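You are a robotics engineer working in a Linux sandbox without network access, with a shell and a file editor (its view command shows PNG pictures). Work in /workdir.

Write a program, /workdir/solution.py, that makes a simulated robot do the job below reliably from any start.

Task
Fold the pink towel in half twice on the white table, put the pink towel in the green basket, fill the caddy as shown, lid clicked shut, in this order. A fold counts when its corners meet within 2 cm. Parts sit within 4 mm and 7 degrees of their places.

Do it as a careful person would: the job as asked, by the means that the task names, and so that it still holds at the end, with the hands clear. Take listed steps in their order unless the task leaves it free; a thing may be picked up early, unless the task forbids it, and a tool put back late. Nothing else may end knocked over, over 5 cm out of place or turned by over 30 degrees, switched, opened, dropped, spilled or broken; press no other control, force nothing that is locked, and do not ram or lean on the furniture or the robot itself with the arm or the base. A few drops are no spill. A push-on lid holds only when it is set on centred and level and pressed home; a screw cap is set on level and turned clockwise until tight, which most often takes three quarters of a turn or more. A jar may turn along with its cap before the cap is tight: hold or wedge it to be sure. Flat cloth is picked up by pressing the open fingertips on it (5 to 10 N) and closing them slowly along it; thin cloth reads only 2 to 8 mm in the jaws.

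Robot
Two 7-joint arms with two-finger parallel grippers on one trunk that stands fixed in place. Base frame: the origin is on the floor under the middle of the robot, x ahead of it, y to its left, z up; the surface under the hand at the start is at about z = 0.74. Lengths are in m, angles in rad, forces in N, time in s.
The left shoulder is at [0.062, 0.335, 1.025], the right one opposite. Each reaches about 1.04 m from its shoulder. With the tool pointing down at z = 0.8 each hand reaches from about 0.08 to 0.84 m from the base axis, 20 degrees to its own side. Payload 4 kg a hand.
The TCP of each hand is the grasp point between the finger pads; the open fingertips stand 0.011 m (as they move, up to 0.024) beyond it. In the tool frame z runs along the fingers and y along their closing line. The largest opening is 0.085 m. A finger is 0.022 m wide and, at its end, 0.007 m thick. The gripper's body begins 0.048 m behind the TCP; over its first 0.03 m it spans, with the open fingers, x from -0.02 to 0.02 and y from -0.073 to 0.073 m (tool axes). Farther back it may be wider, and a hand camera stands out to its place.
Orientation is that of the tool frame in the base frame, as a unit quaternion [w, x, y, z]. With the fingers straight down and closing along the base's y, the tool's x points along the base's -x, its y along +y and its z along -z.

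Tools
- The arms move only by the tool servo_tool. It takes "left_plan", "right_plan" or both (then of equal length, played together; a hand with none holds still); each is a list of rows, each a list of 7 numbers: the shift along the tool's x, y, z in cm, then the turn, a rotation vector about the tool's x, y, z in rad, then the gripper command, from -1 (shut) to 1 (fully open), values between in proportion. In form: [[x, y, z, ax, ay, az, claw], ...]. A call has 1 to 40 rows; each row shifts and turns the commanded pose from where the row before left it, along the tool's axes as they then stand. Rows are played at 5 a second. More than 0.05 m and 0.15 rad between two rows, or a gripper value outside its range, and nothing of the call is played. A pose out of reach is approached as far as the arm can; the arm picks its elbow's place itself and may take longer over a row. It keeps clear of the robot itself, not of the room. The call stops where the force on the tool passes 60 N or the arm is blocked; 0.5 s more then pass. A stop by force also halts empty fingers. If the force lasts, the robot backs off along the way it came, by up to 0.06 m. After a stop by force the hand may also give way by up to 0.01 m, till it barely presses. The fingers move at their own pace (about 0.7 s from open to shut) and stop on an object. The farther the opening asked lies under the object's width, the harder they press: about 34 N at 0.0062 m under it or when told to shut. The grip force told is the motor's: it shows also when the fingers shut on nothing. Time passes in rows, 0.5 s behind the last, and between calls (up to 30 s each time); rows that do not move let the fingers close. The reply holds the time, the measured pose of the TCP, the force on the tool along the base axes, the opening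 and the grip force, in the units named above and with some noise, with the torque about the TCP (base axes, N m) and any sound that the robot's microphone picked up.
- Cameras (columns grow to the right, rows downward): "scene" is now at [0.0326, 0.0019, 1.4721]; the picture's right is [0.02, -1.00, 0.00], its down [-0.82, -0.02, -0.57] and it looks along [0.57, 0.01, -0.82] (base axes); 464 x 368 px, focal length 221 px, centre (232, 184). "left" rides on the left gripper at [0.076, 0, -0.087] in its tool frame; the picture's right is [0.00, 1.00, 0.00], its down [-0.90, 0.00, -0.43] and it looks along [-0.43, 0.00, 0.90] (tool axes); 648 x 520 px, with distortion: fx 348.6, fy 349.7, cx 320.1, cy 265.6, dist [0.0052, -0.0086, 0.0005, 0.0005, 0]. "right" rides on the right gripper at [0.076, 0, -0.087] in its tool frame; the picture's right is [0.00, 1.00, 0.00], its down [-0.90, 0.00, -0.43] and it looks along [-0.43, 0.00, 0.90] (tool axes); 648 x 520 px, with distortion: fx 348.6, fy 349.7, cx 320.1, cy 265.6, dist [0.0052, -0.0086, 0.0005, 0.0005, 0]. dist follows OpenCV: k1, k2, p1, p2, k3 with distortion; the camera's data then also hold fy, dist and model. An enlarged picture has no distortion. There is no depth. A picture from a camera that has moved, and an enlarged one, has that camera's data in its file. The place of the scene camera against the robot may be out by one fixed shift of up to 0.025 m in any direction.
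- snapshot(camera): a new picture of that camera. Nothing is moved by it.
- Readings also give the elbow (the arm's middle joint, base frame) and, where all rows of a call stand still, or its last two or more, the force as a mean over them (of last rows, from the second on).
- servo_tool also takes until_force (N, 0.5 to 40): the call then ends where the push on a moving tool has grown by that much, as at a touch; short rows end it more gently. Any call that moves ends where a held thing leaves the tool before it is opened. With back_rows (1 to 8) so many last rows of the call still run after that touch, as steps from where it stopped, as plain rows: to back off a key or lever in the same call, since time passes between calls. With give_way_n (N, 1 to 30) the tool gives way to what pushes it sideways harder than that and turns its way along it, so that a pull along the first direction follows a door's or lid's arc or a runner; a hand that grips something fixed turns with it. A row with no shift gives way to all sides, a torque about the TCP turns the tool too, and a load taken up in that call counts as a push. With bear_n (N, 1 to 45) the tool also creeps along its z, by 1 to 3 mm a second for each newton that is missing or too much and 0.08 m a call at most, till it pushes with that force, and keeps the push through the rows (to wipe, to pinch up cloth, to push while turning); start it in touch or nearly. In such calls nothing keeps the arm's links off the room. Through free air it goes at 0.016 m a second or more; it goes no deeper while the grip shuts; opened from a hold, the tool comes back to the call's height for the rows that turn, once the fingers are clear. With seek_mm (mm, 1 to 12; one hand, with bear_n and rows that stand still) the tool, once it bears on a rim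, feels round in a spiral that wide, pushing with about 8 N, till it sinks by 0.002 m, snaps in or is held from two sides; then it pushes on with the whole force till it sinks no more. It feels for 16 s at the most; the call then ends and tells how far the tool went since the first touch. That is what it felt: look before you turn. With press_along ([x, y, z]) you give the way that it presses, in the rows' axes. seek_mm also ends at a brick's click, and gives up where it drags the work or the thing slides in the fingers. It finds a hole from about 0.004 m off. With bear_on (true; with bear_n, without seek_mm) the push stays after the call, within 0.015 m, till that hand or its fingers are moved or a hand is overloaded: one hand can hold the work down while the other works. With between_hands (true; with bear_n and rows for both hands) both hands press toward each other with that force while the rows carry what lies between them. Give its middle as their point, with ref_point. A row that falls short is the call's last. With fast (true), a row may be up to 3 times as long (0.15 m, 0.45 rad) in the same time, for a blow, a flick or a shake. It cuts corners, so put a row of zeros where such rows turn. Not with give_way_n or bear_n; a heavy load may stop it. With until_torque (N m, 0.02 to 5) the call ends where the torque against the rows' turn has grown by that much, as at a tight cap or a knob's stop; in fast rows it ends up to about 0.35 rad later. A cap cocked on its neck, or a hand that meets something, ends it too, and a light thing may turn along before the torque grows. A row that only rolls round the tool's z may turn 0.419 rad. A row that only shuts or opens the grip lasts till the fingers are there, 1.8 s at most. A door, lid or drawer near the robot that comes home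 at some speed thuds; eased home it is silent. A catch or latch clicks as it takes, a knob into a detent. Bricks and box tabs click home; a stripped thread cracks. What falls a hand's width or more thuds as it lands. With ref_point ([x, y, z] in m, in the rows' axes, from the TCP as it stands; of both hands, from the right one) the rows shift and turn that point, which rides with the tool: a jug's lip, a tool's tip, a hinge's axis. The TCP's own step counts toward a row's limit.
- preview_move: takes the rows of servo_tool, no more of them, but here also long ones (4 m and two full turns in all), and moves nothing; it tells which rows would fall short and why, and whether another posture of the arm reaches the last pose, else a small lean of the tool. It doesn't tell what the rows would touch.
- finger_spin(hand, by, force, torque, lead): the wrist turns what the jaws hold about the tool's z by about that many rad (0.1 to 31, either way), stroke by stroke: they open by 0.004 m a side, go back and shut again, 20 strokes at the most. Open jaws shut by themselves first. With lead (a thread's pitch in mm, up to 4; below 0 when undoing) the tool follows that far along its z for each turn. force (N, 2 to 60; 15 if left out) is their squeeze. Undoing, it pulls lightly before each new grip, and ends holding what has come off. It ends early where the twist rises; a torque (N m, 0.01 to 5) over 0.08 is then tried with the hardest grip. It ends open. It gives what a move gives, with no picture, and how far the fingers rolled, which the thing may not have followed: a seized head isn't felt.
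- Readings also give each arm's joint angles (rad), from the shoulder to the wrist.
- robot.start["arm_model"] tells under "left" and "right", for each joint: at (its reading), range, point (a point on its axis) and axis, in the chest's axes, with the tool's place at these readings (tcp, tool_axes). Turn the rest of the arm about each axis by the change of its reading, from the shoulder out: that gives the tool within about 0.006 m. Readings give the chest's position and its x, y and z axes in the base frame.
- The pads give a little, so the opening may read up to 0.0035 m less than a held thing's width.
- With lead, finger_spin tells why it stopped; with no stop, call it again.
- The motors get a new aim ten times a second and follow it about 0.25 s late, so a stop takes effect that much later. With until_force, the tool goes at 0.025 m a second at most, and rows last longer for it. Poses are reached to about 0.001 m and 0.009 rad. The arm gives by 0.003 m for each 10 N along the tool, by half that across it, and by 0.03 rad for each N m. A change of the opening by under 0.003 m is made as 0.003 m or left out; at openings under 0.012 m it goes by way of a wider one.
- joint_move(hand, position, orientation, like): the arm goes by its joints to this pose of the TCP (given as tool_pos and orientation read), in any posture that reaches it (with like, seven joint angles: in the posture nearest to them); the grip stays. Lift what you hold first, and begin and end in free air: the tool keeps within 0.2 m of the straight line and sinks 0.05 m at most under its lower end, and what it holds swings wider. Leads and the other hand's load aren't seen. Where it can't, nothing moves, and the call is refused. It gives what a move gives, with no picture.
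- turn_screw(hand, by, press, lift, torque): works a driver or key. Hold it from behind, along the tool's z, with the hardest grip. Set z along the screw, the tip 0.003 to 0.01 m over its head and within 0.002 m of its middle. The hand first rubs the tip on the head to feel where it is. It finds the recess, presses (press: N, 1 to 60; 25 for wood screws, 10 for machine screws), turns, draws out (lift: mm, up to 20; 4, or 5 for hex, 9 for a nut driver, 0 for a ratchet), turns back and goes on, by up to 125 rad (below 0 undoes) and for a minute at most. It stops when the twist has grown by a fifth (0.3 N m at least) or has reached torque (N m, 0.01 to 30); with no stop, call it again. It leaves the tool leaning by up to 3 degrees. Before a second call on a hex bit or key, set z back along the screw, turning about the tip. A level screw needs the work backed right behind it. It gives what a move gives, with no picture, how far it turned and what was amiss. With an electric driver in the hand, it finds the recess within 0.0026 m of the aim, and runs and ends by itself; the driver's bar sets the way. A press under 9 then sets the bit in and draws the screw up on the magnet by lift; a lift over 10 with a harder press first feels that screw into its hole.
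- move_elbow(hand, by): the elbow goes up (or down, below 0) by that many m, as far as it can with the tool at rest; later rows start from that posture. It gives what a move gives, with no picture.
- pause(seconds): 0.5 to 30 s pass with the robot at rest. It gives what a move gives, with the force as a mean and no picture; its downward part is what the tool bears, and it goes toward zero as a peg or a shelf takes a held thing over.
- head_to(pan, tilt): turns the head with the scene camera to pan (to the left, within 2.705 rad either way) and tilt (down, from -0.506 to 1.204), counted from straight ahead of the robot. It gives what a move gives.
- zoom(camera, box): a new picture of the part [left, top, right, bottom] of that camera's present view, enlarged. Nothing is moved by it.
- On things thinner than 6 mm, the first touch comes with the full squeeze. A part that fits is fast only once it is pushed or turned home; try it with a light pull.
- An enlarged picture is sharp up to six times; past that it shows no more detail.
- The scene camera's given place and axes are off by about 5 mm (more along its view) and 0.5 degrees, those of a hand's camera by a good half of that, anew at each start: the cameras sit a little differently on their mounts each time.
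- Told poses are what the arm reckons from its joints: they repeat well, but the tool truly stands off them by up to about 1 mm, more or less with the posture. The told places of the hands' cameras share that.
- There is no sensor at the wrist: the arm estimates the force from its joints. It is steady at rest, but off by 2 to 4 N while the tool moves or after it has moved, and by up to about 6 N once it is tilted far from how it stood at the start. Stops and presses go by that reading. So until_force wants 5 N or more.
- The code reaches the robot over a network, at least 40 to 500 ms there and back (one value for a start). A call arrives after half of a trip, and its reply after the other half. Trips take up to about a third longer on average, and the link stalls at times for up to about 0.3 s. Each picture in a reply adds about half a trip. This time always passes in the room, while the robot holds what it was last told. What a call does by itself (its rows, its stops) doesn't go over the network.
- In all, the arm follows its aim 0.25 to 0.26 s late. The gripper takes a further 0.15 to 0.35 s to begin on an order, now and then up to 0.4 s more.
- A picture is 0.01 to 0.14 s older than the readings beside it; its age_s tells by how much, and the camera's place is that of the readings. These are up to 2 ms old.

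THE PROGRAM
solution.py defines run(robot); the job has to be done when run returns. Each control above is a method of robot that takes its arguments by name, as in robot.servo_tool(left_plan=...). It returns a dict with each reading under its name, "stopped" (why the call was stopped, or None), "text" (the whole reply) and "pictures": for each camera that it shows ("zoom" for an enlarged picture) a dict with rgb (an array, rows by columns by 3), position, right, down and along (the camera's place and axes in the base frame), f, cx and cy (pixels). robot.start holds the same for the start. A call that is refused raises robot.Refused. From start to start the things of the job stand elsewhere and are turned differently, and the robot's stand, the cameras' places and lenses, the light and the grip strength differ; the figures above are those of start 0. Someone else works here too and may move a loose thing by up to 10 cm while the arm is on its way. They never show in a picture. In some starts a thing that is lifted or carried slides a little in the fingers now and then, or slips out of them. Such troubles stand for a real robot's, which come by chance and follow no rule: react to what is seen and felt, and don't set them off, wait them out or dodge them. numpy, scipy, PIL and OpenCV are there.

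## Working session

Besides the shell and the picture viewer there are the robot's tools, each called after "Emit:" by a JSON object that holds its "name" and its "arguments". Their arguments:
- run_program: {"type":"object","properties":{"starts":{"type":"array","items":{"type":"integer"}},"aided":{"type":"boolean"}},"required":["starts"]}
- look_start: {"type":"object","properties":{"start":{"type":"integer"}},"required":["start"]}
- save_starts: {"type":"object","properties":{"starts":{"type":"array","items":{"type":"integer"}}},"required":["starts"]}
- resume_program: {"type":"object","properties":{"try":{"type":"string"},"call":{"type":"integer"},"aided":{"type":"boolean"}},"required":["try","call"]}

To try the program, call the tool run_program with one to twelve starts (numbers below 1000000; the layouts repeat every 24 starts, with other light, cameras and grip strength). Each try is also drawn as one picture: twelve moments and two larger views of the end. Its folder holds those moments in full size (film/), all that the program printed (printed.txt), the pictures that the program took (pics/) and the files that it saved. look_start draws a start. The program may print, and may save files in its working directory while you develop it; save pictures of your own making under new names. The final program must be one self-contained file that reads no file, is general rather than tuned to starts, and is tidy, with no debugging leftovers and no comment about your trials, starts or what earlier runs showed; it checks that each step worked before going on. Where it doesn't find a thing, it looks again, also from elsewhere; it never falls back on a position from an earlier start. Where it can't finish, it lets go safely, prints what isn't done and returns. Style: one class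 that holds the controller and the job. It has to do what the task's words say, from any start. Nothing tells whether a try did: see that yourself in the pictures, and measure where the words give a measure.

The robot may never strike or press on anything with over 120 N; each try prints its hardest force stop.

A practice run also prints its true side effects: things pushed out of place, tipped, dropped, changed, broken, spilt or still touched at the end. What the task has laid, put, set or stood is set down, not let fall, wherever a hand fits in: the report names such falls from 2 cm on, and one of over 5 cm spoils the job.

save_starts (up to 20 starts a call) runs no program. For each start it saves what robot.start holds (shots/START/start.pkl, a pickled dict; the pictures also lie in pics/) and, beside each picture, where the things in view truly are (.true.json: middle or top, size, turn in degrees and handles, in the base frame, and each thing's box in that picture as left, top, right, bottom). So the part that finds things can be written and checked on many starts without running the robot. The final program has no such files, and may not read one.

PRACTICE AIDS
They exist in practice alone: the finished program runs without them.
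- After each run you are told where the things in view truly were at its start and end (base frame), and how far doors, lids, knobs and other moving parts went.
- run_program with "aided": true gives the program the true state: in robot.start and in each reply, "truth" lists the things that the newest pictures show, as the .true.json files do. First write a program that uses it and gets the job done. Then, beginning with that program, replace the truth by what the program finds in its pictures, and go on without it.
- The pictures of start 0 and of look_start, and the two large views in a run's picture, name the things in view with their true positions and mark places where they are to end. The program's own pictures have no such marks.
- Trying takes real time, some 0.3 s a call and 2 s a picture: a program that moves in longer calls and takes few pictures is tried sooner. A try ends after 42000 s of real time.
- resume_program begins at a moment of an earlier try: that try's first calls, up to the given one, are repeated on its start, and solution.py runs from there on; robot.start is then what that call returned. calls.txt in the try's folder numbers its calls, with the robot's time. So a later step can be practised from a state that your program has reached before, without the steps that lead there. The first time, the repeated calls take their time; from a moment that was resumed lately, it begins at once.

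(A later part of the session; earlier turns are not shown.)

```bash
cd /workdir && cat src/d_look.py src/e_towel.py
```

```text
    # ------------------------------------------------------------------ looking

    def picture(self, hand):
        """A new picture of a hand's camera, in which the fingers count as hiding."""
        picture = prepared(remounted(self.call("snapshot", camera=hand)["pictures"][hand], self.mount[hand]))
        return hidden(picture, [placed(self.pose(hand), body) for body in fingers(self.gap(hand))], 5)

    def look(self, hand, target, distance, yaw, pitch=0.25):
        """A picture of a place from above, which shows it just over the fingers."""
        axes = tool_axes(yaw, pitch * way(yaw))
        tips = target - axes @ (CAMERA_PLACE + distance * np.array([-0.3, 0, 0.954]) - [0, 0, fingertip(FULL_OPENING)])
        place, axes, opening = self.reaching(hand, tips, yaw, pitch * way(yaw), FULL_OPENING)
        self.swing(hand, place, axes, opening)
        if np.linalg.norm(place - self.pose(hand)[0]) > 0.01:
            self.move(hand, place, axes)
        return self.picture(hand)

    def turn_head(self, target):
        sight = at(target, TABLE_Z) - self.scene["position"]
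        self.call("head_to", pan=heading(sight), tilt=min(math.atan2(-sight[2], np.linalg.norm(sight[:2])), 1.2))
        self.scene = prepared(self.call("snapshot", camera="scene")["pictures"]["scene"])

    def overview(self, middle, half):
        """An enlarged picture of the scene camera round a place on the table."""
        target = at(middle - self.scene_shift, TABLE_Z)
        size = np.array(self.scene["open"].shape[::-1])
        reach = size * min(self.scene["f"] * half / np.linalg.norm(target - self.scene["position"]) / size[1], 0.5)
        centre = np.clip(project(self.scene, [target])[0], reach, size - reach)
        zoom = self.call("zoom", camera="scene", box=[*map(float, centre - reach), *map(float, centre + reach)])
        picture = prepared(zoom["pictures"]["zoom"])
        return {**picture, "position": picture["position"] + at(self.scene_shift, 0)}

    def sight(self, colour, middle, half, least):
        """About where the largest patch of a colour lies; the head turns further till it sees one."""
        for aside in (0.0, 0.3, -0.3):
            self.turn_head(middle + [0, aside])
            found = patches(self.scene, colour, middle, half, TABLE_Z + 0.02, 0.003)
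            if found and area(found[0][0]) > least:
                return bounding_box(found[0][0])[0]
        raise RuntimeError(f"nothing {colour} is to be seen on the table")

    def find_basket(self, near):
        """Notes the middle, size and yaw of the basket's rim."""
        for yaw in (0.0, -0.7, 0.7, 0.0):
            found = patches(self.look("left", at(near, RIM_Z), 0.4, yaw), "green", near, 0.3, RIM_Z, 0.002)
            if found:
                near, size, _ = self.basket = bounding_box(found[0][0])
                if size.min() > 0.19 and found[0][1].mean() > 0.8:
                    return
        raise RuntimeError("the green basket is not to be found")

    def find_parts(self, keys, near, half):
        """Notes where parts stand near a place, looking from more sides while one is missing."""
        pictures, missing = [], list(keys)
        for yaws in ((0.0, 1.2), (-1.2,), (0.6,)):
            pictures += [self.look("right", at(near, TRAY_Z + 0.03), 0.4, yaw) for yaw in yaws]
            for key in list(missing):
                pose, belief = find_part(PARTS[key], pictures, near, half)
                if belief > 0.25:
                    self.loose[key] = pose
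                    missing.remove(key)
            if not missing:
                break
        return missing

    def survey(self):
        """Finds the basket, the tray and the parts, and the lane between them in which the towel is folded."""
        self.park(*HANDS)
        near = self.sight("green", np.array([0.5, 0.25]), (0.3, 0.6), 0.01)
        dish = self.sight("blue", near - [0.04, 0.6], (0.15, 0.4), 0.002)
        self.find_basket(near)
        if "dish" in self.find_parts(PARTS, dish + [0.095, -0.02], (0.17, 0.24)):
            raise RuntimeError("the soap dish is not to be found")
        yaw = wrap(heading(self.loose["dish"][1][:, 0]) + math.pi / 2, math.pi) - math.pi / 2
        self.tray = standing(placed(standing(self.loose["dish"][0], 0, yaw), at(-DISH_ON_TRAY, 0)), TABLE_Z, yaw)
        self.mark_lane()
        self.caddy_spot = np.array([max(self.lane.front + 0.07, 0.41), self.tray[0][1] - 0.34])
        self.turn_head(self.lane.middle)

    def mark_lane(self):
        middle, size, yaw = self.basket
        rim = placed(standing(middle, 0, yaw), block((-size[0] / 2, size[0] / 2), [-size[1] / 2], [0]))
        edge = placed(self.tray, block([-TRAY[0] / 2], (-TRAY[1] / 2, TRAY[1] / 6), [0]))
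        left, right = rim[:, 1].min(), edge[:, 1].max()
        front = max(middle[0] - size[0] / 2, 0.29)
        self.lane = SimpleNamespace(left=left, right=right, front=front,
                                    middle=np.array([front + 0.15, max(left - 0.17, (left + right) / 2)]))

    # ------------------------------------------------------------------ the towel

    def in_lane(self, ahead, aside=0.0):
        return np.array([self.lane.front + ahead, self.lane.middle[1] + aside])

    def see_towel(self, z=CLOTH_Z):
        """The towel's outline and corners in the scene camera's view; it looks further afield if need be."""
        for half in (0.26, 0.5):
            outline, corners = towel_in(self.overview(self.lane.middle, half), self.lane.middle, half + 0.06, z)
            if outline is not None and area(outline) > 0.008:
                return outline, corners
        raise RuntimeError("the towel is not to be seen")

    def cloth_pose(self, hand, tips, inward, lean=0.15):
        """A waypoint of a hand that holds a corner, from which the cloth runs towards the heading inward."""
        return self.reaching(hand, tips, inward + self.facing[hand], lean * way(inward))

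    def edge_poses(self, middle, z, span, inward=0.0, splay=(math.pi / 4,) * 2):
        """Waypoints of both hands with an edge between them, from which the cloth runs towards the heading inward."""
        return {hand: self.cloth_pose(hand, at(middle + SIDE[hand] * span / 2 * across(way(inward)), z),
                                      inward - SIDE[hand] * angle) for hand, angle in zip(HANDS, splay)}

    def carry(self, waypoints, step=0.035):
        """Leads the hands that hold the towel through waypoints, each given by hand, and checks their hold."""
        stop = self.follow({hand: [waypoint[hand] for waypoint in waypoints] for hand in waypoints[0]}, step)
        if any(self.gap(hand) < HELD_GAP for hand in waypoints[0]):
            raise RuntimeError("the towel slipped")
        if stop and "left the tool" not in stop:
            raise RuntimeError(f"the towel could not be carried: {stop}")
        if stop:
            self.carry(waypoints[-1:], step)

    def let_go(self, *hands):
        self.follow({hand: [(self.pose(hand)[0] + 0.002 * UP, None, max(0.04, self.gap(hand) + 0.03))]
                     for hand in hands}, rest=2)
        self.follow({hand: [(self.pose(hand)[0] + 0.06 * UP, None, None)] for hand in hands}, step=0.025)

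    def astride(self, hand, corner, grab, height):
        """A waypoint with the open fingers on both sides of a corner, and where their tips are to meet the table."""
        lean = grab.leans[hand] * corner.inward
        yaw = heading(corner.inward) + self.facing[hand]
        axes = self.reaching(hand, at(corner.tip + grab.bite * corner.inward, TABLE_Z), yaw, lean, grab.width,
                             corner.inward)[1]
        tilt = axes[:2, 2] @ corner.inward
        tips = at(corner.tip + (grab.bite + 0.03 * max(tilt, 0)) * corner.inward, grab.depth + 0.011 * abs(tilt))
        if height:
            return self.reaching(hand, tips + height * UP, *yaw_and_lean(axes), grab.width)
        return tips - fingertip(grab.width) * axes[:, 2], axes, grab.width

    def seen_anew(self, hand, corner, z):
        """The corner as the hand's own camera shows it."""
        def unlike(other):
            return np.linalg.norm(other.tip - corner.tip) + 0.05 * np.linalg.norm(other.inward - corner.inward)

        found = towel_in(self.picture(hand), corner.tip, 0.17, z)[1]
        if not found or min(map(unlike, found)) > 0.13:
            raise RuntimeError("the towel's corner is gone")
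        return min(found, key=unlike)

    def gather(self, hands, width):
        """Shuts the fingers slowly along the table; two hands draw together by what they gather of their edge."""
        starts = {hand: self.pose(hand) for hand in hands}
        openings = [*np.arange(width - 0.005, 0.011, -0.005), 0.0, 0.0, 0.0]
        paths = {hand: [] for hand in hands}
        for hand, (place, axes) in starts.items():
            closer = 0.008 * unit((starts[OTHER[hand]][0] - place) * [1, 1, 0]) if len(hands) == 2 else np.zeros(3)
            for lagging, opening in zip([width, width] + openings, openings):
                back = (fingertip(lagging) - fingertip(width)) * axes[:, 2] + 1e-4 * len(paths[hand]) * axes[:, 0]
                paths[hand].append((place - back + closer * (1 - opening / width), None, opening))
        self.follow(paths, rest=2)

    def take_corners(self, corners, grab, look=True):
        """Takes a corner of the towel in each of the given hands; gives the corners as the hands saw them."""
        for hand, corner in corners.items():
            place, axes, _ = self.astride(hand, corner, grab, 0.09)
            apart = 0.06 * unit(corner.tip - corners[OTHER[hand]].tip) if len(corners) == 2 else np.zeros(2)
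            self.swing(hand, place + at(apart, 0), axes)
        for _ in range(3):
            for _ in range(3):
                self.follow({hand: [self.astride(hand, corner, grab, 0.09)] for hand, corner in corners.items()})
                before = corners
                corners = {hand: self.seen_anew(hand, corner, grab.level) if look else corner
                           for hand, corner in before.items()}
                if all(np.linalg.norm(corners[hand].tip - before[hand].tip) < 0.03 for hand in corners):
                    break
            self.follow({hand: [self.astride(hand, corner, grab, 0.035)] for hand, corner in corners.items()})
            self.follow({hand: [self.astride(hand, corner, grab, 0)] for hand, corner in corners.items()},
                        step=0.005, until_force=14)
            self.gather(list(corners), grab.width)
            if all(HELD_GAP < self.gap(hand) < 0.03 for hand in corners):
                return corners
            self.let_go(*corners)
            grab = SimpleNamespace(**{**vars(grab), "bite": grab.bite + 0.004, "width": min(grab.width + 0.008, 0.084)})
        raise RuntimeError("the towel's corner could not be gripped")

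    def lift_towel(self, hint=None):
        """Hangs the towel from the left hand, by a flat corner if it has one; gives how far from the tip it holds."""
        self.park(*HANDS)
        outline, corners = self.see_towel()

        def doubt(corner):
            nearness = corner.tip[0] - self.lane.front if hint is None else 5 * np.linalg.norm(corner.tip - hint)
            return corner.flaw / 0.0005 + abs(corner.angle - math.pi / 2) / 0.3 + nearness / 0.15

        corner = min(corners, key=doubt, default=None)
        grab = SimpleNamespace(**vars(GRABS["first"]))
        if corner is None or doubt(corner) > 6:
            return self.lift_anywhere(outline)
        yaw = heading(corner.inward)
        self.facing["left"] = math.pi * (abs(self.roll("left", at(corner.tip, 0.8), tool_axes(yaw))) > math.pi / 2)
        while grab.bite < 0.05 and (corner.tip + grab.bite * corner.inward)[1] < self.lane.right + 0.02:
            grab.bite += 0.005
        seen = self.take_corners({"left": corner}, grab)["left"]
        if np.linalg.norm(seen.tip - corner.tip) < 0.04:
            self.scene_shift += seen.tip - corner.tip
        self.hang_aside(heading(seen.inward), outline.mean(0))
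        return grab.bite

    def lift_anywhere(self, outline):
        """Hangs the towel from the left hand by its top layer, so that all folds drop out."""
        spot = SimpleNamespace(tip=outline.mean(0), inward=way(-math.pi / 2))
        self.facing["left"] = 0.0
        self.take_corners({"left": spot}, GRABS["top"], look=False)
        self.hang_aside(-math.pi / 2, spot.tip)

    def hang_aside(self, inward, middle):
        tips = self.tips("left")
        self.carry([{"left": self.cloth_pose("left", place, angle, 0.0)} for place, angle in (
            (at(tips[:2] + 0.3 * (middle - tips[:2]), 0.87), inward), (at(middle, 1.08), inward),
            (at(self.in_lane(0.08, 0.05), 1.19), -math.pi / 2), (at(self.in_lane(0.08, 0.22), 1.19), -math.pi / 2))],
            0.045)

    def trail_tip(self):
        """Drags the hanging towel over the table, so that its lowest corner trails; gives that corner."""
        self.park("right")
        self.carry([{"left": self.cloth_pose("left", at(self.in_lane(0.12, aside), z), -math.pi / 2, 0.0)}
                    for aside, z in ((-0.08, 1.18), (-0.07, 1.14), (0.25, 0.93))], 0.04)
        outline, corners = self.see_towel()
        hand = self.tips("left")[:2]
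        end = outline[np.argmax(np.linalg.norm(outline - hand, axis=1))]
        return min([SimpleNamespace(tip=end + 0.02 * unit(hand - end), inward=unit(hand - end)), *corners],
                   key=lambda corner: np.linalg.norm(corner.tip - end))

    def spread_out(self, bite):
        """From the towel hanging by one corner to the towel lying open, with a short edge towards the robot."""
        self.facing["right"] = 0.0
        self.take_corners({"right": self.trail_tip()}, GRABS["single"])
        span = np.linalg.norm(TOWEL) - bite - 0.02
        self.carry([self.edge_poses(self.in_lane(ahead, span / 2 - 0.15), z, share * span, splay=(math.pi / 2,) * 2)
                    for ahead, z, share in ((0.11, 0.88, 0.82), (0.08, 0.99, 0.9), (-0.01, 0.975, 1), (0.01, 0.94, 1),
                                            (0.24, 0.8, 1), (0.26, 0.79, 1))])

        def misfit(corner):
            left, right = (np.linalg.norm(self.tips(hand)[:2] - corner.tip) for hand in HANDS)
            return abs(right - TOWEL[1] + 0.025) + abs(left - TOWEL[0] + bite + 0.015)

        corner = min(self.see_towel()[1], key=misfit, default=None)
        if corner is None or misfit(corner) > 0.07:
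            raise RuntimeError("the towel did not open into a triangle")
        self.let_go("left")
        self.facing["left"] = 0.0
        self.take_corners({"left": corner}, GRABS["single"])
        self.hang_and_lay(TOWEL[1] - 0.04, (math.pi / 4, 0.45 * math.pi))
        self.carry([self.edge_poses(self.in_lane(0.3), 0.79, TOWEL[1] - 0.04, splay=(math.pi / 4, 0.45 * math.pi))])
        self.let_go(*HANDS)

    def hang_and_lay(self, span, splay=(math.pi / 4,) * 2):
        """Lifts the towel by the short edge between the hands and lays it down, away from the robot."""
        left, right = (self.tips(hand)[:2] for hand in HANDS)
        middle, inward = (left + right) / 2, heading(left - right) - math.pi / 2
        start = min(np.linalg.norm(left - right), span)
        self.carry([self.edge_poses(middle + 0.02 * way(inward), 0.83, start, inward, splay),
                    self.edge_poses((middle + self.in_lane(0.15)) / 2, 0.96, start, inward / 2, splay)]
                   + [self.edge_poses(self.in_lane(ahead), z, span, 0.0, splay)
                      for ahead, z in ((0.12, 1.09), (-0.025, 1.095), (-0.01, 1.055), (0.285, 0.835))])

    def near_corners(self):
        """The two corners of the short edge that lies towards the robot, by hand."""
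        corners = self.see_towel()[1]
        found = {}
        for hand in HANDS:
            square = [corner for corner in corners if abs(corner.angle - math.pi / 2) < 0.35
                      and corner.inward @ way(-SIDE[hand] * math.pi / 4) > 0.8]
            found[hand] = min(square, key=lambda corner: corner.tip[0], default=None)
        if None in found.values() or abs(np.linalg.norm(found["left"].tip - found["right"].tip) - TOWEL[1]) > 0.02:
            raise RuntimeError("the towel's near edge does not lie flat")
        return found

    def first_fold(self):
        """Lifts the open towel by its near corners, lays it down again and folds these onto the other two."""
        self.rise(*HANDS)
        corners = self.near_corners()
        self.facing = {hand: 0.0 for hand in HANDS}
        seen = self.take_corners(corners, GRABS["single"])
        error = np.mean([seen[hand].tip - corners[hand].tip for hand in HANDS], 0)
        if np.linalg.norm(error) < 0.03:
            self.scene_shift += error
        span = np.linalg.norm(self.tips("left") - self.tips("right"))
        self.hang_and_lay(span)
        for path in (((0.16, 0.85), (0.08, 0.816)), ((FOLD_INSET + 0.015, 0.77), (FOLD_INSET, 0.755))):
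            left, right = (corner.tip for corner in self.near_corners().values())
            inward = heading(left - right) - math.pi / 2
            self.carry([self.edge_poses((left + right) / 2 + ahead * way(inward), z, span, inward)
                        for ahead, z in path], 0.025)
        self.let_go(*HANDS)

    def folded_shape(self, size, z):
        """The middle, size and yaw of the folded towel, which must be a rectangle of about that size."""
        self.park(*HANDS)
        outline, corners = self.see_towel(z)
        box = bounding_box(outline)
        if np.abs(box[1] - size).max() > 0.025 or area(outline) < 0.85 * box[1].prod():
            raise RuntimeError("the fold is not even")
        return box, corners

    def box_corner(self, box, ahead, aside):
        middle, size, yaw = box
        swing = turn([0, 0, yaw])[:2, :2]
        return SimpleNamespace(tip=middle + swing @ (size / 2 * [ahead, aside]), inward=-swing @ unit([ahead, aside]))

    def second_fold(self):
        """Turns the right half of the once folded towel over onto its left half."""
        box, _ = self.folded_shape(TOWEL * [0.5, 1], CLOTH_Z + 0.004)
        self.facing = {"left": math.pi, "right": 0.0}
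        self.take_corners({"left": self.box_corner(box, 1, -1), "right": self.box_corner(box, -1, -1)}, GRABS["double"])
        starts = {hand: (self.tips(hand), *yaw_and_lean(self.pose(hand)[1])) for hand in HANDS}
        over, end = across(way(box[2])), box[1][1] - SPRING_LENGTH
        self.carry([{hand: self.reaching(hand, tips + at(along * over, up), yaw, lean)
                     for hand, (tips, yaw, lean) in starts.items()}
                    for along, up in ((0.012, 0.04), (0.05, 0.075), (0.1, 0.08), (end - 0.04, 0.055),
                                      (end - 0.015, 0.036), (end, 0.032))], 0.02)
        self.follow({hand: [(self.pose(hand)[0] + 0.002 * UP, None, 0.045)] for hand in HANDS}, rest=2)
        self.follow({hand: [self.reaching(hand, self.tips(hand) + at(along * over, up), *starts[hand][1:], 0.045)
                            for along, up in ((0.02, 0.015), (0.03, 0.07))] for hand in HANDS}, step=0.015)

    def fold_towel(self):
        hint, bite = None, self.lift_towel()
        self.move_caddy()
        for attempt in range(4):
            try:
                if attempt:
                    bite = self.lift_anywhere(self.see_towel()[0])
                if bite is None:
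                    hint = self.trail_tip().tip
                    self.let_go("left")
                    bite = self.lift_towel(hint) or 0.05
                self.spread_out(bite)
                self.first_fold()
                self.second_fold()
                return self.folded_shape(TOWEL / 2 + [0, 0.01], CLOTH_Z + 0.01)[0]
            except RuntimeError as setback:
                print("Starting again with the towel:", setback)
                self.let_go(*HANDS)
                self.park(*HANDS)
        raise RuntimeError("the towel is not folded")

    def put_in_basket(self, box):
        """Carries the folded towel by its four corners and lays it into the basket."""
        self.find_basket(self.basket[0])
        middle, _, yaw = self.basket
        self.facing["left"] = 0.0
        corner = self.take_corners({"left": self.box_corner(box, -1, 1)}, GRABS["stack"])["left"]
        tips, inward = self.tips("left")[:2], yaw - math.pi / 4
        end = placed(standing(middle, 0, yaw), [-0.065, 0.05, 0])[:2]
        self.carry([{"left": self.cloth_pose("left", at(place, z), angle, 0.3)} for place, z, angle in (
            (tips + 0.02 * corner.inward, 0.8, heading(corner.inward)), (tips + 0.07 * corner.inward, 0.98, inward),
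            (end + 0.17 * way(inward), 0.98, inward), (end + 0.16 * way(inward), 0.93, inward),
            (end + 0.03 * way(inward), 0.8, inward), (end, 0.757, inward))], 0.028)
        self.let_go("left")
```

```bash
cd /workdir && cat src/f_parts.py src/g_whole.py src/z_run.py
```

```text
    # ------------------------------------------------------------------ taking and moving things

    def ground(self, key, xy):
        """The height at which a thing's foot stands at a place."""
        if key in PARTS and self.caddy is not None and math.dist(seated(PARTS[key], self.caddy)[0][:2], xy[:2]) < 0.02:
            return TABLE_Z + PARTS[key].seat
        on_tray = key in PARTS and np.all(np.abs(placed(inverse(self.tray), at(xy, 0))[:2]) < TRAY / 2)
        return TRAY_Z if on_tray else TABLE_Z

    def surroundings(self, key):
        """Points on every thing but one, by thing."""
        poses = {**self.loose, **{other: seated(PARTS[other], self.caddy) for other in self.filled}}
        return {other: placed(pose, skin(THINGS[other])) for other, pose in poses.items() if other != key}

    def seen(self, key, pictures, half):
        """A thing's pose near where it was last seen, or None if the pictures don't bear one out."""
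        near = self.loose[key][0]
        if key == "caddy":
            pose, share, count = find_caddy(pictures, near, half)
            return pose if share > 0.45 and count > 70 else None
        part = PARTS[key]
        pose, belief = find_part(part, pictures, near, half, self.ground(key, near))
        if belief < 0.25:
            return None
        yaw, sway = heading(pose[1][:, 0]), 0.015 * abs(part.nestle)
        if part.nestle:
            yaw = heading((self.tray if self.ground(key, pose[0]) == TRAY_Z else self.loose[key])[1][:, 0])
        return part_fit(part, pictures, standing(pose[0], self.ground(key, pose[0]), yaw),
                        (0.003, 0.003, 0, sway, sway, 0.1 * (part.turns == 2)), reaches=(6, 4, 3, 3))[0]

    def best_grip(self, key):
        """How the fingers have most room round a thing: their turn against it, their waypoint, the nearest neighbour."""
        thing, pose = THINGS[key], self.loose[key]
        others = {other: columns(points) for other, points in self.surroundings(key).items()
                  if np.linalg.norm((points - pose[0])[:, :2], axis=1).min() < 0.14}
        options = []
        for angle, offset, slack, pitch in itertools.product(
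                thing.facing + np.linspace(0, 2 * math.pi, thing.turns or 16, endpoint=False),
                (0, 0.012, -0.012) if thing.turns == 2 else (0,), (0.024, 0.012),
                (0, 0.2, -0.2, 0.4, -0.4) if thing.turns == 2 else (0,)):
            yaw, tips = heading(pose[1][:, 0]) + angle, placed(pose, [offset, 0, thing.grip])
            lifted = self.reaching("right", tips + 0.06 * UP, yaw, pitch * way(yaw), thing.width, way(yaw))[:2]
            tilt, roll = np.linalg.norm(lifted[1][:2, 2]), abs(self.roll("right", *lifted))
            grip = (tips + 0.011 * tilt * UP - fingertip(thing.width) * lifted[1][:, 2], lifted[1],
                    min(thing.width + slack, FULL_OPENING))
            space, neighbour = min([(0.01, "")] + [(room(*grip, points), other) for other, points in others.items()])
            cost = (0.3 * abs(offset) - 0.2 * slack - space + 0.025 * tilt + 0.0003 * roll
                    + max(self.posture("right", *lifted)[1], 0) + 0.2 * max(roll - WRIST_ROLL, 0))
            options.append(SimpleNamespace(cost=cost, angle=angle, grip=grip, space=space, neighbour=neighbour))
        return min(options, key=lambda option: option.cost)

    def locate(self, key):
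        """Looks at a thing from the side on which the fingers will close, and from further sides if need be."""
        pose = self.loose[key]
        outward = heading(pose[0] - self.shoulder["right"])
        yaw = outward + wrap(heading(self.best_grip(key).grip[1][:, 1]) - outward, math.pi)
        for distance, angle, half in ((0.3, yaw, 0.13), (0.4, outward, 0.22), (0.4, outward + 1.2, 0.3)):
            picture = self.look("right", pose[0] + 0.5 * THINGS[key].grip * UP, distance, angle, 0.0)
            found = self.seen(key, [picture], half)
            if found is not None:
                self.loose[key] = found
                return [picture]
        raise RuntimeError(f"the {THINGS[key].name} does not stand where it can be seen")

    def close_in(self, key, aside):
        """Brings the open fingers down round a thing; gives its turn against them, or None if it isn't between them."""
        pictures = self.locate(key)
        plan = self.best_grip(key)
        if plan.space < 0.002 and plan.neighbour in ("mug", "tube") and plan.neighbour in self.loose:
            self.set_aside(plan.neighbour)
            return None
        place, axes, opening = plan.grip
        over = max(skin(THINGS[key])[:, 2].max() - THINGS[key].grip + 0.035, 0.07) * UP
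        self.swing("right", place + over, axes, opening)
        self.follow({"right": [self.within_reach(place + over, axes)]}, step=0.03)
        found = self.seen(key, pictures + [self.picture("right")], 0.015)
        if found is None or math.dist(found[0][:2], self.loose[key][0][:2]) > 0.015:
            return None
        if THINGS[key].turns == 0:
            found = (found[0], self.loose[key][1])
        self.loose[key] = found
        plan = self.best_grip(key)
        place, axes, opening = plan.grip
        place = place + aside * axes[:, 1]
        self.follow({"right": [self.within_reach(place + over, axes, opening), (place + over - 0.025 * UP, axes, None)]})
        self.move("right", place, step=0.005, until_force=8)
        if self.pose("right")[0][2] - place[2] < 0.007 and self.still_there(key, self.picture("right")):
            return plan.angle
        self.shift("right", over, step=0.02)
        return None

    def still_there(self, key, picture):
        if key == "caddy":
            pose, share, _ = caddy_fit([picture], self.loose[key])
            return share > 0.3 and math.dist(pose[0], self.loose[key][0]) < 0.008
        return likeness(PARTS[key], [picture], self.loose[key]) > 0.2

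    def pick(self, key):
        """Takes a thing in the right hand and lifts it; gives its pose in the tool frame."""
        thing = THINGS[key]
        for aside in (0.0, 0.0, 0.004, -0.004, 0.0, 0.0):
            angle = self.close_in(key, aside)
            if angle is None:
                continue
            self.move("right", opening=0.0, rest=1)
            place, axes = composed(inverse(self.pose("right")), self.loose[key])
            if abs(self.gap("right") - thing.width) < 0.006:
                self.shift("right", 0.06 * UP, step=0.015)
            if self.gap("right") > 0.4 * thing.width and self.pose("right")[0][2] - self.loose[key][0][2] > thing.grip + 0.04:
                pitch = math.atan2(-axes[0, 2], -axes[2, 2])
                square = turn([0, pitch, 0]) @ tool_axes(0) @ turn([0, 0, -(thing.facing if key in PARTS else angle)])
                return (place + thing.grip * axes[:, 2]) * [1, 0, 1] - thing.grip * square[:, 2], square
            self.release(key)
        raise RuntimeError(f"the {thing.name} could not be gripped")

    def within_reach(self, place, axes, opening=None):
        """A waypoint of the right hand, leant a little if the arm doesn't reach it as it is."""
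        opening = self.opening["right"] if opening is None else opening
        return self.reaching("right", place + fingertip(opening) * axes[:, 2], *yaw_and_lean(axes), opening)

    def bring(self, key, held, pose, **options):
        """Takes the held thing to a pose, or till it touches, and checks that it is still in the hand."""
        for _ in range(3):
            stop = self.follow({"right": [self.within_reach(*composed(pose, inverse(held)))]}, **options)
            if self.gap("right") < 0.4 * THINGS[key].width:
                self.loose[key] = standing(composed(self.pose("right"), held)[0], TABLE_Z, heading(pose[1][:, 0]))
                raise RuntimeError(f"the {THINGS[key].name} slipped")
            if "left the tool" not in (stop or ""):
                break

    def convey(self, key, held, goal):
        """Carries the held thing over all that stands on the way, to above a goal."""
        start = composed(self.pose("right"), held)
        points = np.vstack([start[0], goal[0], *self.surroundings(key).values()])
        line = np.linspace(start[0], goal[0], 20)
        near = np.linalg.norm(points[:, None, :2] - line[:, :2], axis=2).min(1) < 0.1 + 0.08 * (key == "caddy")
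        height = points[near, 2].max() + 0.025
        inward = 0.08 * (key == "caddy") * unit((self.shoulder["right"] - start[0]) * [1, 0, 0])
        self.bring(key, held, (at(start[0] + inward, height), start[1]), step=0.03)
        self.bring(key, held, (at(goal[0], height), goal[1]))

    def release(self, key):
        self.move("right", opening=min(THINGS[key].width + 0.016, FULL_OPENING), rest=1)
        self.shift("right", 0.07 * UP, step=0.02)

    def set_down(self, key, held, xy):
        goal = standing(xy, TABLE_Z, -math.pi / 2)
        self.convey(key, held, goal)
        self.bring(key, held, (goal[0] + 0.025 * UP, goal[1]))
        self.bring(key, held, (goal[0] - 0.005 * UP, goal[1]), step=0.003, until_force=7 + 3 * (key == "caddy"))
        self.release(key)
        self.loose[key] = goal

    def with_retries(self, key, step):
        """Picks a thing up and does a step with it, till that has worked."""
        for _ in range(5):
            held = self.pick(key)
            try:
                return step(held)
            except RuntimeError as setback:
                print("Trying again:", setback)
                self.hands_free()
        raise RuntimeError(f"the {THINGS[key].name} is not in its place")

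    def set_aside(self, key):
        """Stands a part on the free table behind the caddy's place."""
        spots = [self.caddy_spot + [0.15, aside] for aside in (0.08, -0.02)]
        others = np.vstack(list(self.surroundings(key).values()) or [[0, 0, 0]])[:, :2]
        spot = max(spots, key=lambda xy: min(np.linalg.norm(others - xy, axis=1).min(), 0.09))
        self.with_retries(key, lambda held: self.set_down(key, held, spot))

    def clear_lane(self):
        """Makes room for the towel: parts that stand in the lane go aside, and the basket back by a little."""
        for key in ("mug", "tube"):
            if key in self.loose and self.loose[key][0][1] > self.lane.middle[1] - 0.27:
                self.set_aside(key)
        self.park("right")
        lack = min(LANE_WIDTH - (self.lane.left - self.lane.right), 0.07)
        return self.slide_basket(lack) if lack > 0.005 else 0.0

    def slide_basket(self, by):
        """Pushes the basket to the left or the right, with both fingers against its inner wall; gives how far it went."""
        middle, size, yaw = self.basket
        side = across(way(yaw)) * np.sign(by)
        wall = middle + side * (size[1] / 2 - 0.018)
        start, end = (self.reaching("left", at(place, RIM_Z - 0.012), yaw - math.pi / 2, opening=FULL_OPENING)
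                      for place in (wall - 0.012 * side, wall + [0, by]))
        self.swing("left", *start)
        self.move("left", start[0] + 0.04 * UP, start[1])
        if self.move("left", *start, step=0.005, until_force=8) is None:
            self.move("left", *end, step=0.005, until_force=15)
        self.shift("left", at(-0.006 * side, 0.06), step=0.02)
        self.find_basket(middle + [0, by])
        self.mark_lane()
        return self.basket[0][1] - middle[1]

    def move_caddy(self):
        """Takes the caddy from behind the towel to the free end of the table, where it is filled."""
        self.loose["caddy"] = standing(self.in_lane(0.22, -0.03), TABLE_Z, 0.0)
        self.with_retries("caddy", lambda held: self.set_down("caddy", held, self.caddy_spot))
        self.park("right")

    # ------------------------------------------------------------------ filling the caddy

    def measure_caddy(self):
        """Finds the caddy exactly, and how the right camera sits on its mount, from three sides."""
        self.locate("caddy")
        pose = self.loose["caddy"]
        pictures = [self.look("right", pose[0] + CADDY[2] * UP, 0.25, yaw, 0.3) for yaw in (math.pi / 2, 0, -math.pi / 2)]
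        pose, mount, share, _ = fitted(pictures, caddy_matches, (at(pose[0], TABLE_Z), pose[1]),
                                       (0.005, 0.005, 0, 0, 0, 0.05), mount_doubt=(0.003,) * 3 + (0.005,) * 3)
        if share < 0.5:
            raise RuntimeError("the caddy's edges are not clear")
        self.caddy = self.loose["caddy"] = pose
        self.mount["right"] += mount

    def watch_caddy(self, picture):
        """Notes where the caddy is now; it looks all over the picture if the caddy has moved."""
        pose, share, count = caddy_fit([picture], self.caddy, self.filled)
        if share < 0.5:
            pose, share, count = max((pose, share, count), find_caddy([picture], self.caddy[0], 0.12, self.filled),
                                     key=lambda candidate: candidate[1] * candidate[2])
        if share < 0.35 or count < 20:
            return False
        self.caddy = self.loose["caddy"] = (at(pose[0], TABLE_Z), pose[1])
        return True

    def in_hand(self, key, held):
        """The held part's pose in the tool frame as a new picture shows it, which also shows the caddy."""
        part, picture, tool = PARTS[key], self.picture("right"), self.pose("right")
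        pose, _, share, _ = part_fit(part, [picture], composed(tool, held),
                                     (0, 0.0005, 0.004, 0.003, 0.012 * (part.grip > 0.05), 0.01),
                                     pivot=(tool[0], tool[1]), reaches=(14, 8, 5, 3, 3))
        self.watch_caddy(hidden(picture, [placed(pose, piece) for piece in part.pieces], 6))
        return composed(inverse(tool), pose) if share > 0.3 else held

    def over_place(self, key, height, ahead=0.0, aside=0.0):
        """The pose of a part over its place in the caddy; ahead counts towards the camera."""
        part = PARTS[key]
        return composed(self.caddy, (at(part.place + ahead * way(part.facing) + [0, aside], height),
                                     turn([-0.012 * part.nestle, 0, 0])))

    def insert(self, key, held):
        """Sets the held part into its place; where it meets the rim, it is lifted and tried a little further on."""
        part = PARTS[key]
        self.convey(key, held, self.over_place(key, 0.07))
        for height in (0.05, 0.016):
            held = self.in_hand(key, held)
            self.bring(key, held, self.over_place(key, max(composed(self.pose("right"), held)[0][2] - TABLE_Z - 0.02, 0)))
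            self.bring(key, held, self.over_place(key, part.rim + height), step=0.005 + 0.02 * (height > 0.02))
        for ahead in (0.0, 0.0, 0.002, -0.002, 0.004, -0.004, 0.006, -0.006):
            held = self.in_hand(key, held)
            self.bring(key, held, self.over_place(key, part.rim + 0.01, ahead), step=0.004)
            if part.nestle:
                self.bring(key, held, self.over_place(key, part.seat + 0.012, ahead), step=0.002, until_force=7)
            if not part.nestle or composed(self.pose("right"), held)[0][2] < TABLE_Z + part.seat + 0.016:
                if part.nestle:
                    self.bring(key, held, self.over_place(key, part.seat + 0.011, ahead, 0.0018 * part.nestle))
                self.bring(key, held, self.over_place(key, part.seat - 0.008, ahead, 0.0018 * part.nestle),
                           step=0.002, until_force=7)
                held = self.in_hand(key, held)
                if composed(self.pose("right"), held)[0][2] < TABLE_Z + (part.rim + part.seat) / 2:
                    return self.release(key)
            self.bring(key, held, self.over_place(key, part.rim + 0.016, ahead), step=0.005)
        raise RuntimeError(f"the {part.name} does not go in")

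    def press_lid(self):
        """Presses the lid home with the fingertips, till it clicks."""
        self.move("right", opening=0.02)
        place, axes, _ = self.reaching("right", self.over_place("lid", PARTS["lid"].seat + 0.029)[0],
                                       heading(self.caddy[1][:, 0]), opening=0.02)
        self.move("right", place, axes, step=0.02)
        self.move("right", place - 0.025 * UP, step=0.001, until_force=40)
        if "snap" not in self.heard:
            self.move("right", place - 0.022 * UP, step=0.001)
        self.move("right", place + 0.06 * UP, step=0.02)
        self.move("right", place + 0.06 * UP)
        if "snap" not in self.heard:
            raise RuntimeError("the lid did not click")

    def check_seat(self, key):
        """Measures how a part that was let go sits in the caddy."""
        part, picture = PARTS[key], self.picture("right")
        self.watch_caddy(hidden(picture, [placed(seated(part, self.caddy), piece) for piece in part.pieces], 6))
        goal = seated(part, self.caddy)
        self.loose[key] = goal
        if likeness(part, [picture], goal) < 0.1:
            raise RuntimeError(f"the {part.name} does not sit in its place")

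    def fill(self, key):
        def step(held):
            self.heard = ""
            self.insert(key, held)
            self.check_seat(key)
            if key == "lid":
                self.press_lid()

        if key not in self.loose and self.find_parts([key], self.tray[0][:2], 0.3):
            raise RuntimeError(f"the {PARTS[key].name} is not to be found")
        self.with_retries(key, step)
        del self.loose[key]
        self.filled.append(key)

    # ------------------------------------------------------------------ the whole job

    def hands_free(self):
        """Lowers whatever a hand still holds till it rests, lets go and takes the hands up."""
        for hand in HANDS:
            if self.opening[hand] == 0 and self.gap(hand) > HELD_GAP:
                self.shift(hand, (CLOTH_Z + 0.02 - self.tips(hand)[2]) * UP, step=0.005, until_force=8)
            if self.opening[hand] == 0:
                self.move(hand, opening=min(self.gap(hand) + 0.03, FULL_OPENING), rest=1)
        self.rise(*HANDS)

    def work(self):
        todo = ["fold the towel", "put the towel in the basket"] + [f"set in the {part.name}" for part in PARTS.values()]
        try:
            self.survey()
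            slid = self.clear_lane()
            self.put_in_basket(self.fold_towel())
            del todo[:2]
            if slid > 0.03:
                self.slide_basket(-slid)
            self.park("left")
            self.measure_caddy()
            self.find_parts(PARTS, self.tray[0][:2], (0.2, 0.26))
            for key in PARTS:
                self.fill(key)
                del todo[0]
        except (RuntimeError, self.robot.Refused) as failure:
            print(f"Stopped, because {failure}. Not done: {', '.join(todo)}.")
        self.hands_free()


def run(robot):
    Job(robot).work()
```

```bash
cd /workdir && cat dev/dbg.py dev/h1.py; cat tmp/lib.py
```

```text
import os, time, pickle, sys, traceback
LAYOUTS=np.array([[0.473, 0.22, 0.521, -0.319], [0.479, 0.34, 0.529, -0.356], [0.424, 0.423, 0.453, -0.273], [0.515, 0.506, 0.549, -0.132], [0.473, 0.264, 0.532, -0.273], [0.392, 0.378, 0.427, -0.282], [0.507, 0.388, 0.559, -0.274], [0.416, 0.31, 0.47, -0.32], [0.522, 0.251, 0.573, -0.357], [0.505, 0.333, 0.561, -0.355], [0.456, 0.418, 0.503, -0.248], [0.463, 0.36, 0.52, -0.316], [0.409, 0.326, 0.462, -0.325], [0.516, 0.428, 0.586, -0.244], [0.489, 0.419, 0.509, -0.261], [0.416, 0.336, 0.494, -0.355], [0.527, 0.295, 0.544, -0.336], [0.41, 0.602, 0.479, -0.041], [0.526, 0.603, 0.554, 0.016], [0.451, 0.39, 0.517, -0.307], [0.462, 0.342, 0.523, -0.31], [0.527, 0.315, 0.56, -0.353], [0.53, 0.296, 0.573, -0.362], [0.386, 0.478, 0.422, -0.144]])

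NAMES={'dish':'blue soap dish','soap':'yellow soap','lid':'soap dish lid','mug':'red tooth mug','tube':'toothpaste tube','comb':'wooden comb','brush':'orange toothbrush','caddy':'wash caddy'}
HT={'dish':.0195,'soap':.027,'lid':.023,'mug':.088,'tube':.124,'comb':.15,'brush':.178,'caddy':.036}
def fmt(v):
    if isinstance(v,SimpleNamespace): return '<'+' '.join(k+'='+fmt(x) for k,x in vars(v).items() if k in('tip','angle','flaw','inward','space','neighbour'))+'>'
    if isinstance(v,dict): return '{'+' '.join('%s:%s'%(k,fmt(x)) for k,x in list(v.items())[:4])+'}' if 'rgb' not in v else 'pic'
    if isinstance(v,(list,tuple)): return '('+' '.join(fmt(x) for x in v[:5])+')'
    if isinstance(v,np.ndarray): return '['+' '.join('%.4g'%round(x,4) for x in v.ravel())+']' if v.size<=6 else 'A'
    if isinstance(v,float): return '%.4g'%v
    return 'f' if callable(v) else str(v)
class Dev(Job):
    def __init__(s,robot):
        s.t0=time.time(); s.calls=0; s.logf=open('log.txt','w'); s.depth=0; s.known={}; s.state=dict(robot.start)
        if 'scene' not in robot.start.get('pictures',{}): robot.start['pictures']=robot.snapshot(camera='scene')['pictures']; s.calls=1
        super().__init__(robot); s.note(robot.start)
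        for h in HANDS:
            if s.state[h+'_opening']<0.083: s.opening[h]=0. if s.state[h+'_gripper_force']>3 else s.state[h+'_opening']
        try:
            v=[*s.known['green basket']['centre'][:2],*s.known['grey toiletries tray']['centre'][:2]]; s.layout=int(np.argmin(np.linalg.norm(LAYOUTS-v,axis=1)))
        except KeyError: s.layout=-1
    def note(s,r):
        for t in r.get('truth') or []:
            if 'centre' in t: s.known[t['name']]={**t,'call':s.calls}
    def log(s,*a):
        print('[%d %.0fs r%.0f]'%(s.calls,s.state['time'],time.time()-s.t0),' '*s.depth,*[fmt(x) for x in a],file=s.logf,flush=True)
    def T(s,key):
        t=s.known.get(NAMES.get(key,key)); return t if t and t['call']>=s.calls-1 else None
    def err(s,key,pose):
        t=s.T(key)
        if t is None or pose is None: return 'n/a'
        c=placed(pose,[0,-0.0025*(key=='brush'),HT[key]/2])
        return 'err%s yaw%.0f tilt%.1f/%d'%(fmt(((c-t['centre'])*1000).round(1)),math.degrees(wrap(heading(pose[1][:,0])-math.radians(t['yaw']),math.pi)),math.degrees(math.acos(min(pose[1][2,2],1))),t['tilt'])
    def call(s,name,**k):
        s.calls+=1; r=super().call(name,**k); s.note(r)
        if name in ('snapshot','zoom'):
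            f=sys._getframe(1)
            while f.f_code.co_name in('picture','look','overview','wrapped','<listcomp>','<dictcomp>','see_towel'): f=f.f_back
            p=r['pictures']['zoom' if name=='zoom' else k['camera']]; os.makedirs('my',exist_ok=True); n='my/%03d_%s'%(s.calls,f.f_code.co_name)
            cv2.imwrite(n+'.png',p['rgb'][:,:,::-1]); pickle.dump(({a:v for a,v in p.items() if a!='rgb'},r.get('truth'),{h:s.pose(h) for h in HANDS},k['camera']),open(n+'.pkl','wb'))
            t=s.T('pink towel')
            if t and not s.filled and s.caddy is None and t['call']==s.calls: s.log('TOWEL',' '.join(fmt(np.array(c)) for c in t['own_corners']),'open',t.get('lies_open'),'top',t.get('top_z'))
        else:
            with open('moves.pkl','ab') as f: pickle.dump((s.calls,name,k,None,{a:b for a,b in r.items() if a not in ('pictures','truth')}),f)
        extra=[l for l in r['text'].split('\n') if not l.startswith(('left_','right_','chest','head','time','taken','left joints allow','right joints allow','stops so far','hardest press')) and 'cx and cy' not in l]
        if extra: s.log('>',name,' | '.join(e[:110] for e in extra))
        return r
    def snap(s,tag=None):
        if s.lane is not None: s.overview(s.lane.middle,0.3)
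def traced(name,after=None):
    f=getattr(Job,name)
    def wrapped(s,*a,**k):
        if not after: s.log(name,*[x for x in a if not isinstance(x,tuple)])
        s.depth+=1
        try: r=f(s,*a,**k)
        except Exception as e: s.depth-=1; s.log('!!',name,repr(e)); raise
        s.depth-=1
        if after: s.log(name,*after(s,r,*a,**k))
        return r
    setattr(Dev,name,wrapped)
for n in 'survey clear_lane set_aside move_caddy pick insert press_lid fill lift_towel lift_anywhere spread_out hang_and_lay first_fold second_fold put_in_basket hands_free let_go'.split(): traced(n)
traced('find_basket',lambda s,r,*a:(s.basket,s.T('green basket') and s.T('green basket')['centre']))
traced('mark_lane',lambda s,r:(s.lane.left,s.lane.right,s.lane.front,s.lane.middle))
traced('find_parts',lambda s,r,*a:('missing',r,'; '.join(k+' '+s.err(k,p) for k,p in s.loose.items())))
traced('seen',lambda s,r,key,*a:(key,s.err(key,r)))
traced('best_grip',lambda s,r,key:(key,r))
traced('close_in',lambda s,r,key,a:(key,a,'->',r,s.tips('right')))
traced('still_there',lambda s,r,key,p:(key,r,s.err(key,s.loose[key])))
traced('measure_caddy',lambda s,r:(s.err('caddy',s.caddy),s.mount['right']*1000))
traced('in_hand',lambda s,r,key,h:(key,'held',r[0],'same' if r is h else '','gap',s.gap('right'),s.err(key,composed(s.pose('right'),r)),'| caddy',s.err('caddy',s.caddy),'| foot',composed(s.pose('right'),r)[0][2]-TABLE_Z))
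traced('check_seat',lambda s,r,key:(key,s.err(key,seated(PARTS[key],s.caddy))))
traced('take_corners',lambda s,r,c,*a,**k:(r,'gaps',[s.gap(h) for h in c],[s.tips(h) for h in c]))
traced('seen_anew',lambda s,r,h,c,z:(h,c.tip,'->',r))
traced('gather',lambda s,r,hands,w:([s.gap(h) for h in hands],[s.tips(h) for h in hands]))
traced('carry',lambda s,r,w,*a:([s.gap(h) for h in w[0]],[s.tips(h) for h in w[0]]))
traced('near_corners',lambda s,r:(r,))
traced('trail_tip',lambda s,r:(r,))
traced('folded_shape',lambda s,r,*a:(r[0],))
def guarded(s,f):
    try: f()
    except Exception as e: s.log('END',traceback.format_exc()); print('END',repr(e))
FILL={1,5,8,13,19,20}
def run(robot):
    s=Dev(robot); s.log('layout',s.layout)
    def fill():
        s.survey(); s.clear_lane(); s.park('left'); s.move_caddy(); s.measure_caddy(); s.find_parts(PARTS, s.tray[0][:2], (0.2, 0.26))
        for key in PARTS: s.fill(key)
        s.look('right',s.caddy[0]+0.05*UP,0.35,0.0)
        for key in PARTS: s.log('FINAL',key,s.err(key,seated(PARTS[key],s.caddy)))
    def towel():
        s.survey(); slid=s.clear_lane(); s.put_in_basket(s.fold_towel())
        if slid>0.03: s.slide_basket(-slid)
        s.find_basket(s.basket[0])
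    guarded(s,fill if s.layout in FILL else towel)
import sys,glob,pickle,json,os
sys.path.insert(0,'/workdir/tmp')
src=''.join(open(f).read() for f in sorted(glob.glob('/workdir/src/[a-y]*_*.py')))
exec(compile(src,'src','exec'))
np.set_printoptions(precision=4,suppress=True,linewidth=200)
def load(n):
    n=n.rsplit('.',1)[0] if n.endswith(('.png','.pkl')) else n
    c,truth,poses,cam=pickle.load(open(n+'.pkl','rb')); c=dict(c); c['rgb']=np.ascontiguousarray(cv2.imread(n+'.png')[:,:,::-1]); return c,truth,poses,cam
def TT(truth,name):
    for t in truth or []:
        if t['name']==name and ('centre' in t or 'table' in name): return t
def save(n,rgb): cv2.imwrite(n,np.ascontiguousarray(rgb[:,:,::-1]) if rgb.ndim==3 else rgb)
def mont(ims,cols,w=None):
    ims=[np.dstack([i]*3) if i.ndim==2 else i for i in ims]
    if w: ims=[cv2.resize(i,(w,int(i.shape[0]*w/i.shape[1])),interpolation=cv2.INTER_AREA) for i in ims]
    H=max(i.shape[0] for i in ims); W=max(i.shape[1] for i in ims); rows=-(-len(ims)//cols); o=np.zeros((rows*H,cols*W,3),np.uint8)
    for k,i in enumerate(ims): o[k//cols*H:k//cols*H+i.shape[0],k%cols*W:k%cols*W+i.shape[1]]=i
    return o
def label(im,t,y=14,c=(255,255,0)):
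    im=np.ascontiguousarray(im); cv2.putText(im,str(t),(3,y),0,0.5,c,1,cv2.LINE_AA); return im
NAMES={'dish':'blue soap dish','soap':'yellow soap','lid':'soap dish lid','mug':'red tooth mug','tube':'toothpaste tube','comb':'wooden comb','brush':'orange toothbrush'}
_mv={}
def gap_at(n,hand):
    d=n.split('/my/')[0]; k=int(n.split('/my/')[1].split('_')[0])
    if d not in _mv:
        L=[]; f=open(d+'/moves.pkl','rb')
        while True:
            try: L.append(pickle.load(f))
            except EOFError: break
        _mv[d]=L
    return [m for m in _mv[d] if m[0]<k][-1][4][hand+'_opening']
def view(n,mount=None):
    p,truth,poses,cam=load(n); p=prepared(p if mount is None else remounted(p,mount)); p['truth']=truth; p['poses']=poses; p['file']=n
    if cam!='scene': p['gap']=gap_at(n,cam); p=hidden(p,[placed(poses[cam],b) for b in fingers(p['gap'])],5)
    return p
def tpose(truth,key):
    t=TT(truth,NAMES.get(key,'wash caddy'))
    if t is None: return None
    P=standing(t['centre'],t['foot_top_z'][0],math.radians(t['yaw']))
    return (placed(P,[0,0.0025,0]),P[1]) if key=='brush' else P
def draw(p,items):
    im=p['rgb'].copy(); im[p['open']<0.5]=im[p['open']<0.5]//2+np.array([60,0,60],np.uint8)
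    for key,pose in items:
        if pose is None: continue
        if key=='caddy':
            for u,v in project(p,placed(pose,CADDY_EDGES[0])): cv2.circle(im,(int(u*8),int(v*8)),6,(255,0,0),-1,cv2.LINE_AA,3)
        else:
            for pc in PARTS[key].pieces: cv2.polylines(im,[cv2.convexHull((project(p,placed(pose,pc))*8).astype(np.int32))],True,(0,255,255),1,cv2.LINE_AA,3)
    return im
def yaw_of(pose): return heading(pose[1][:,0])
```

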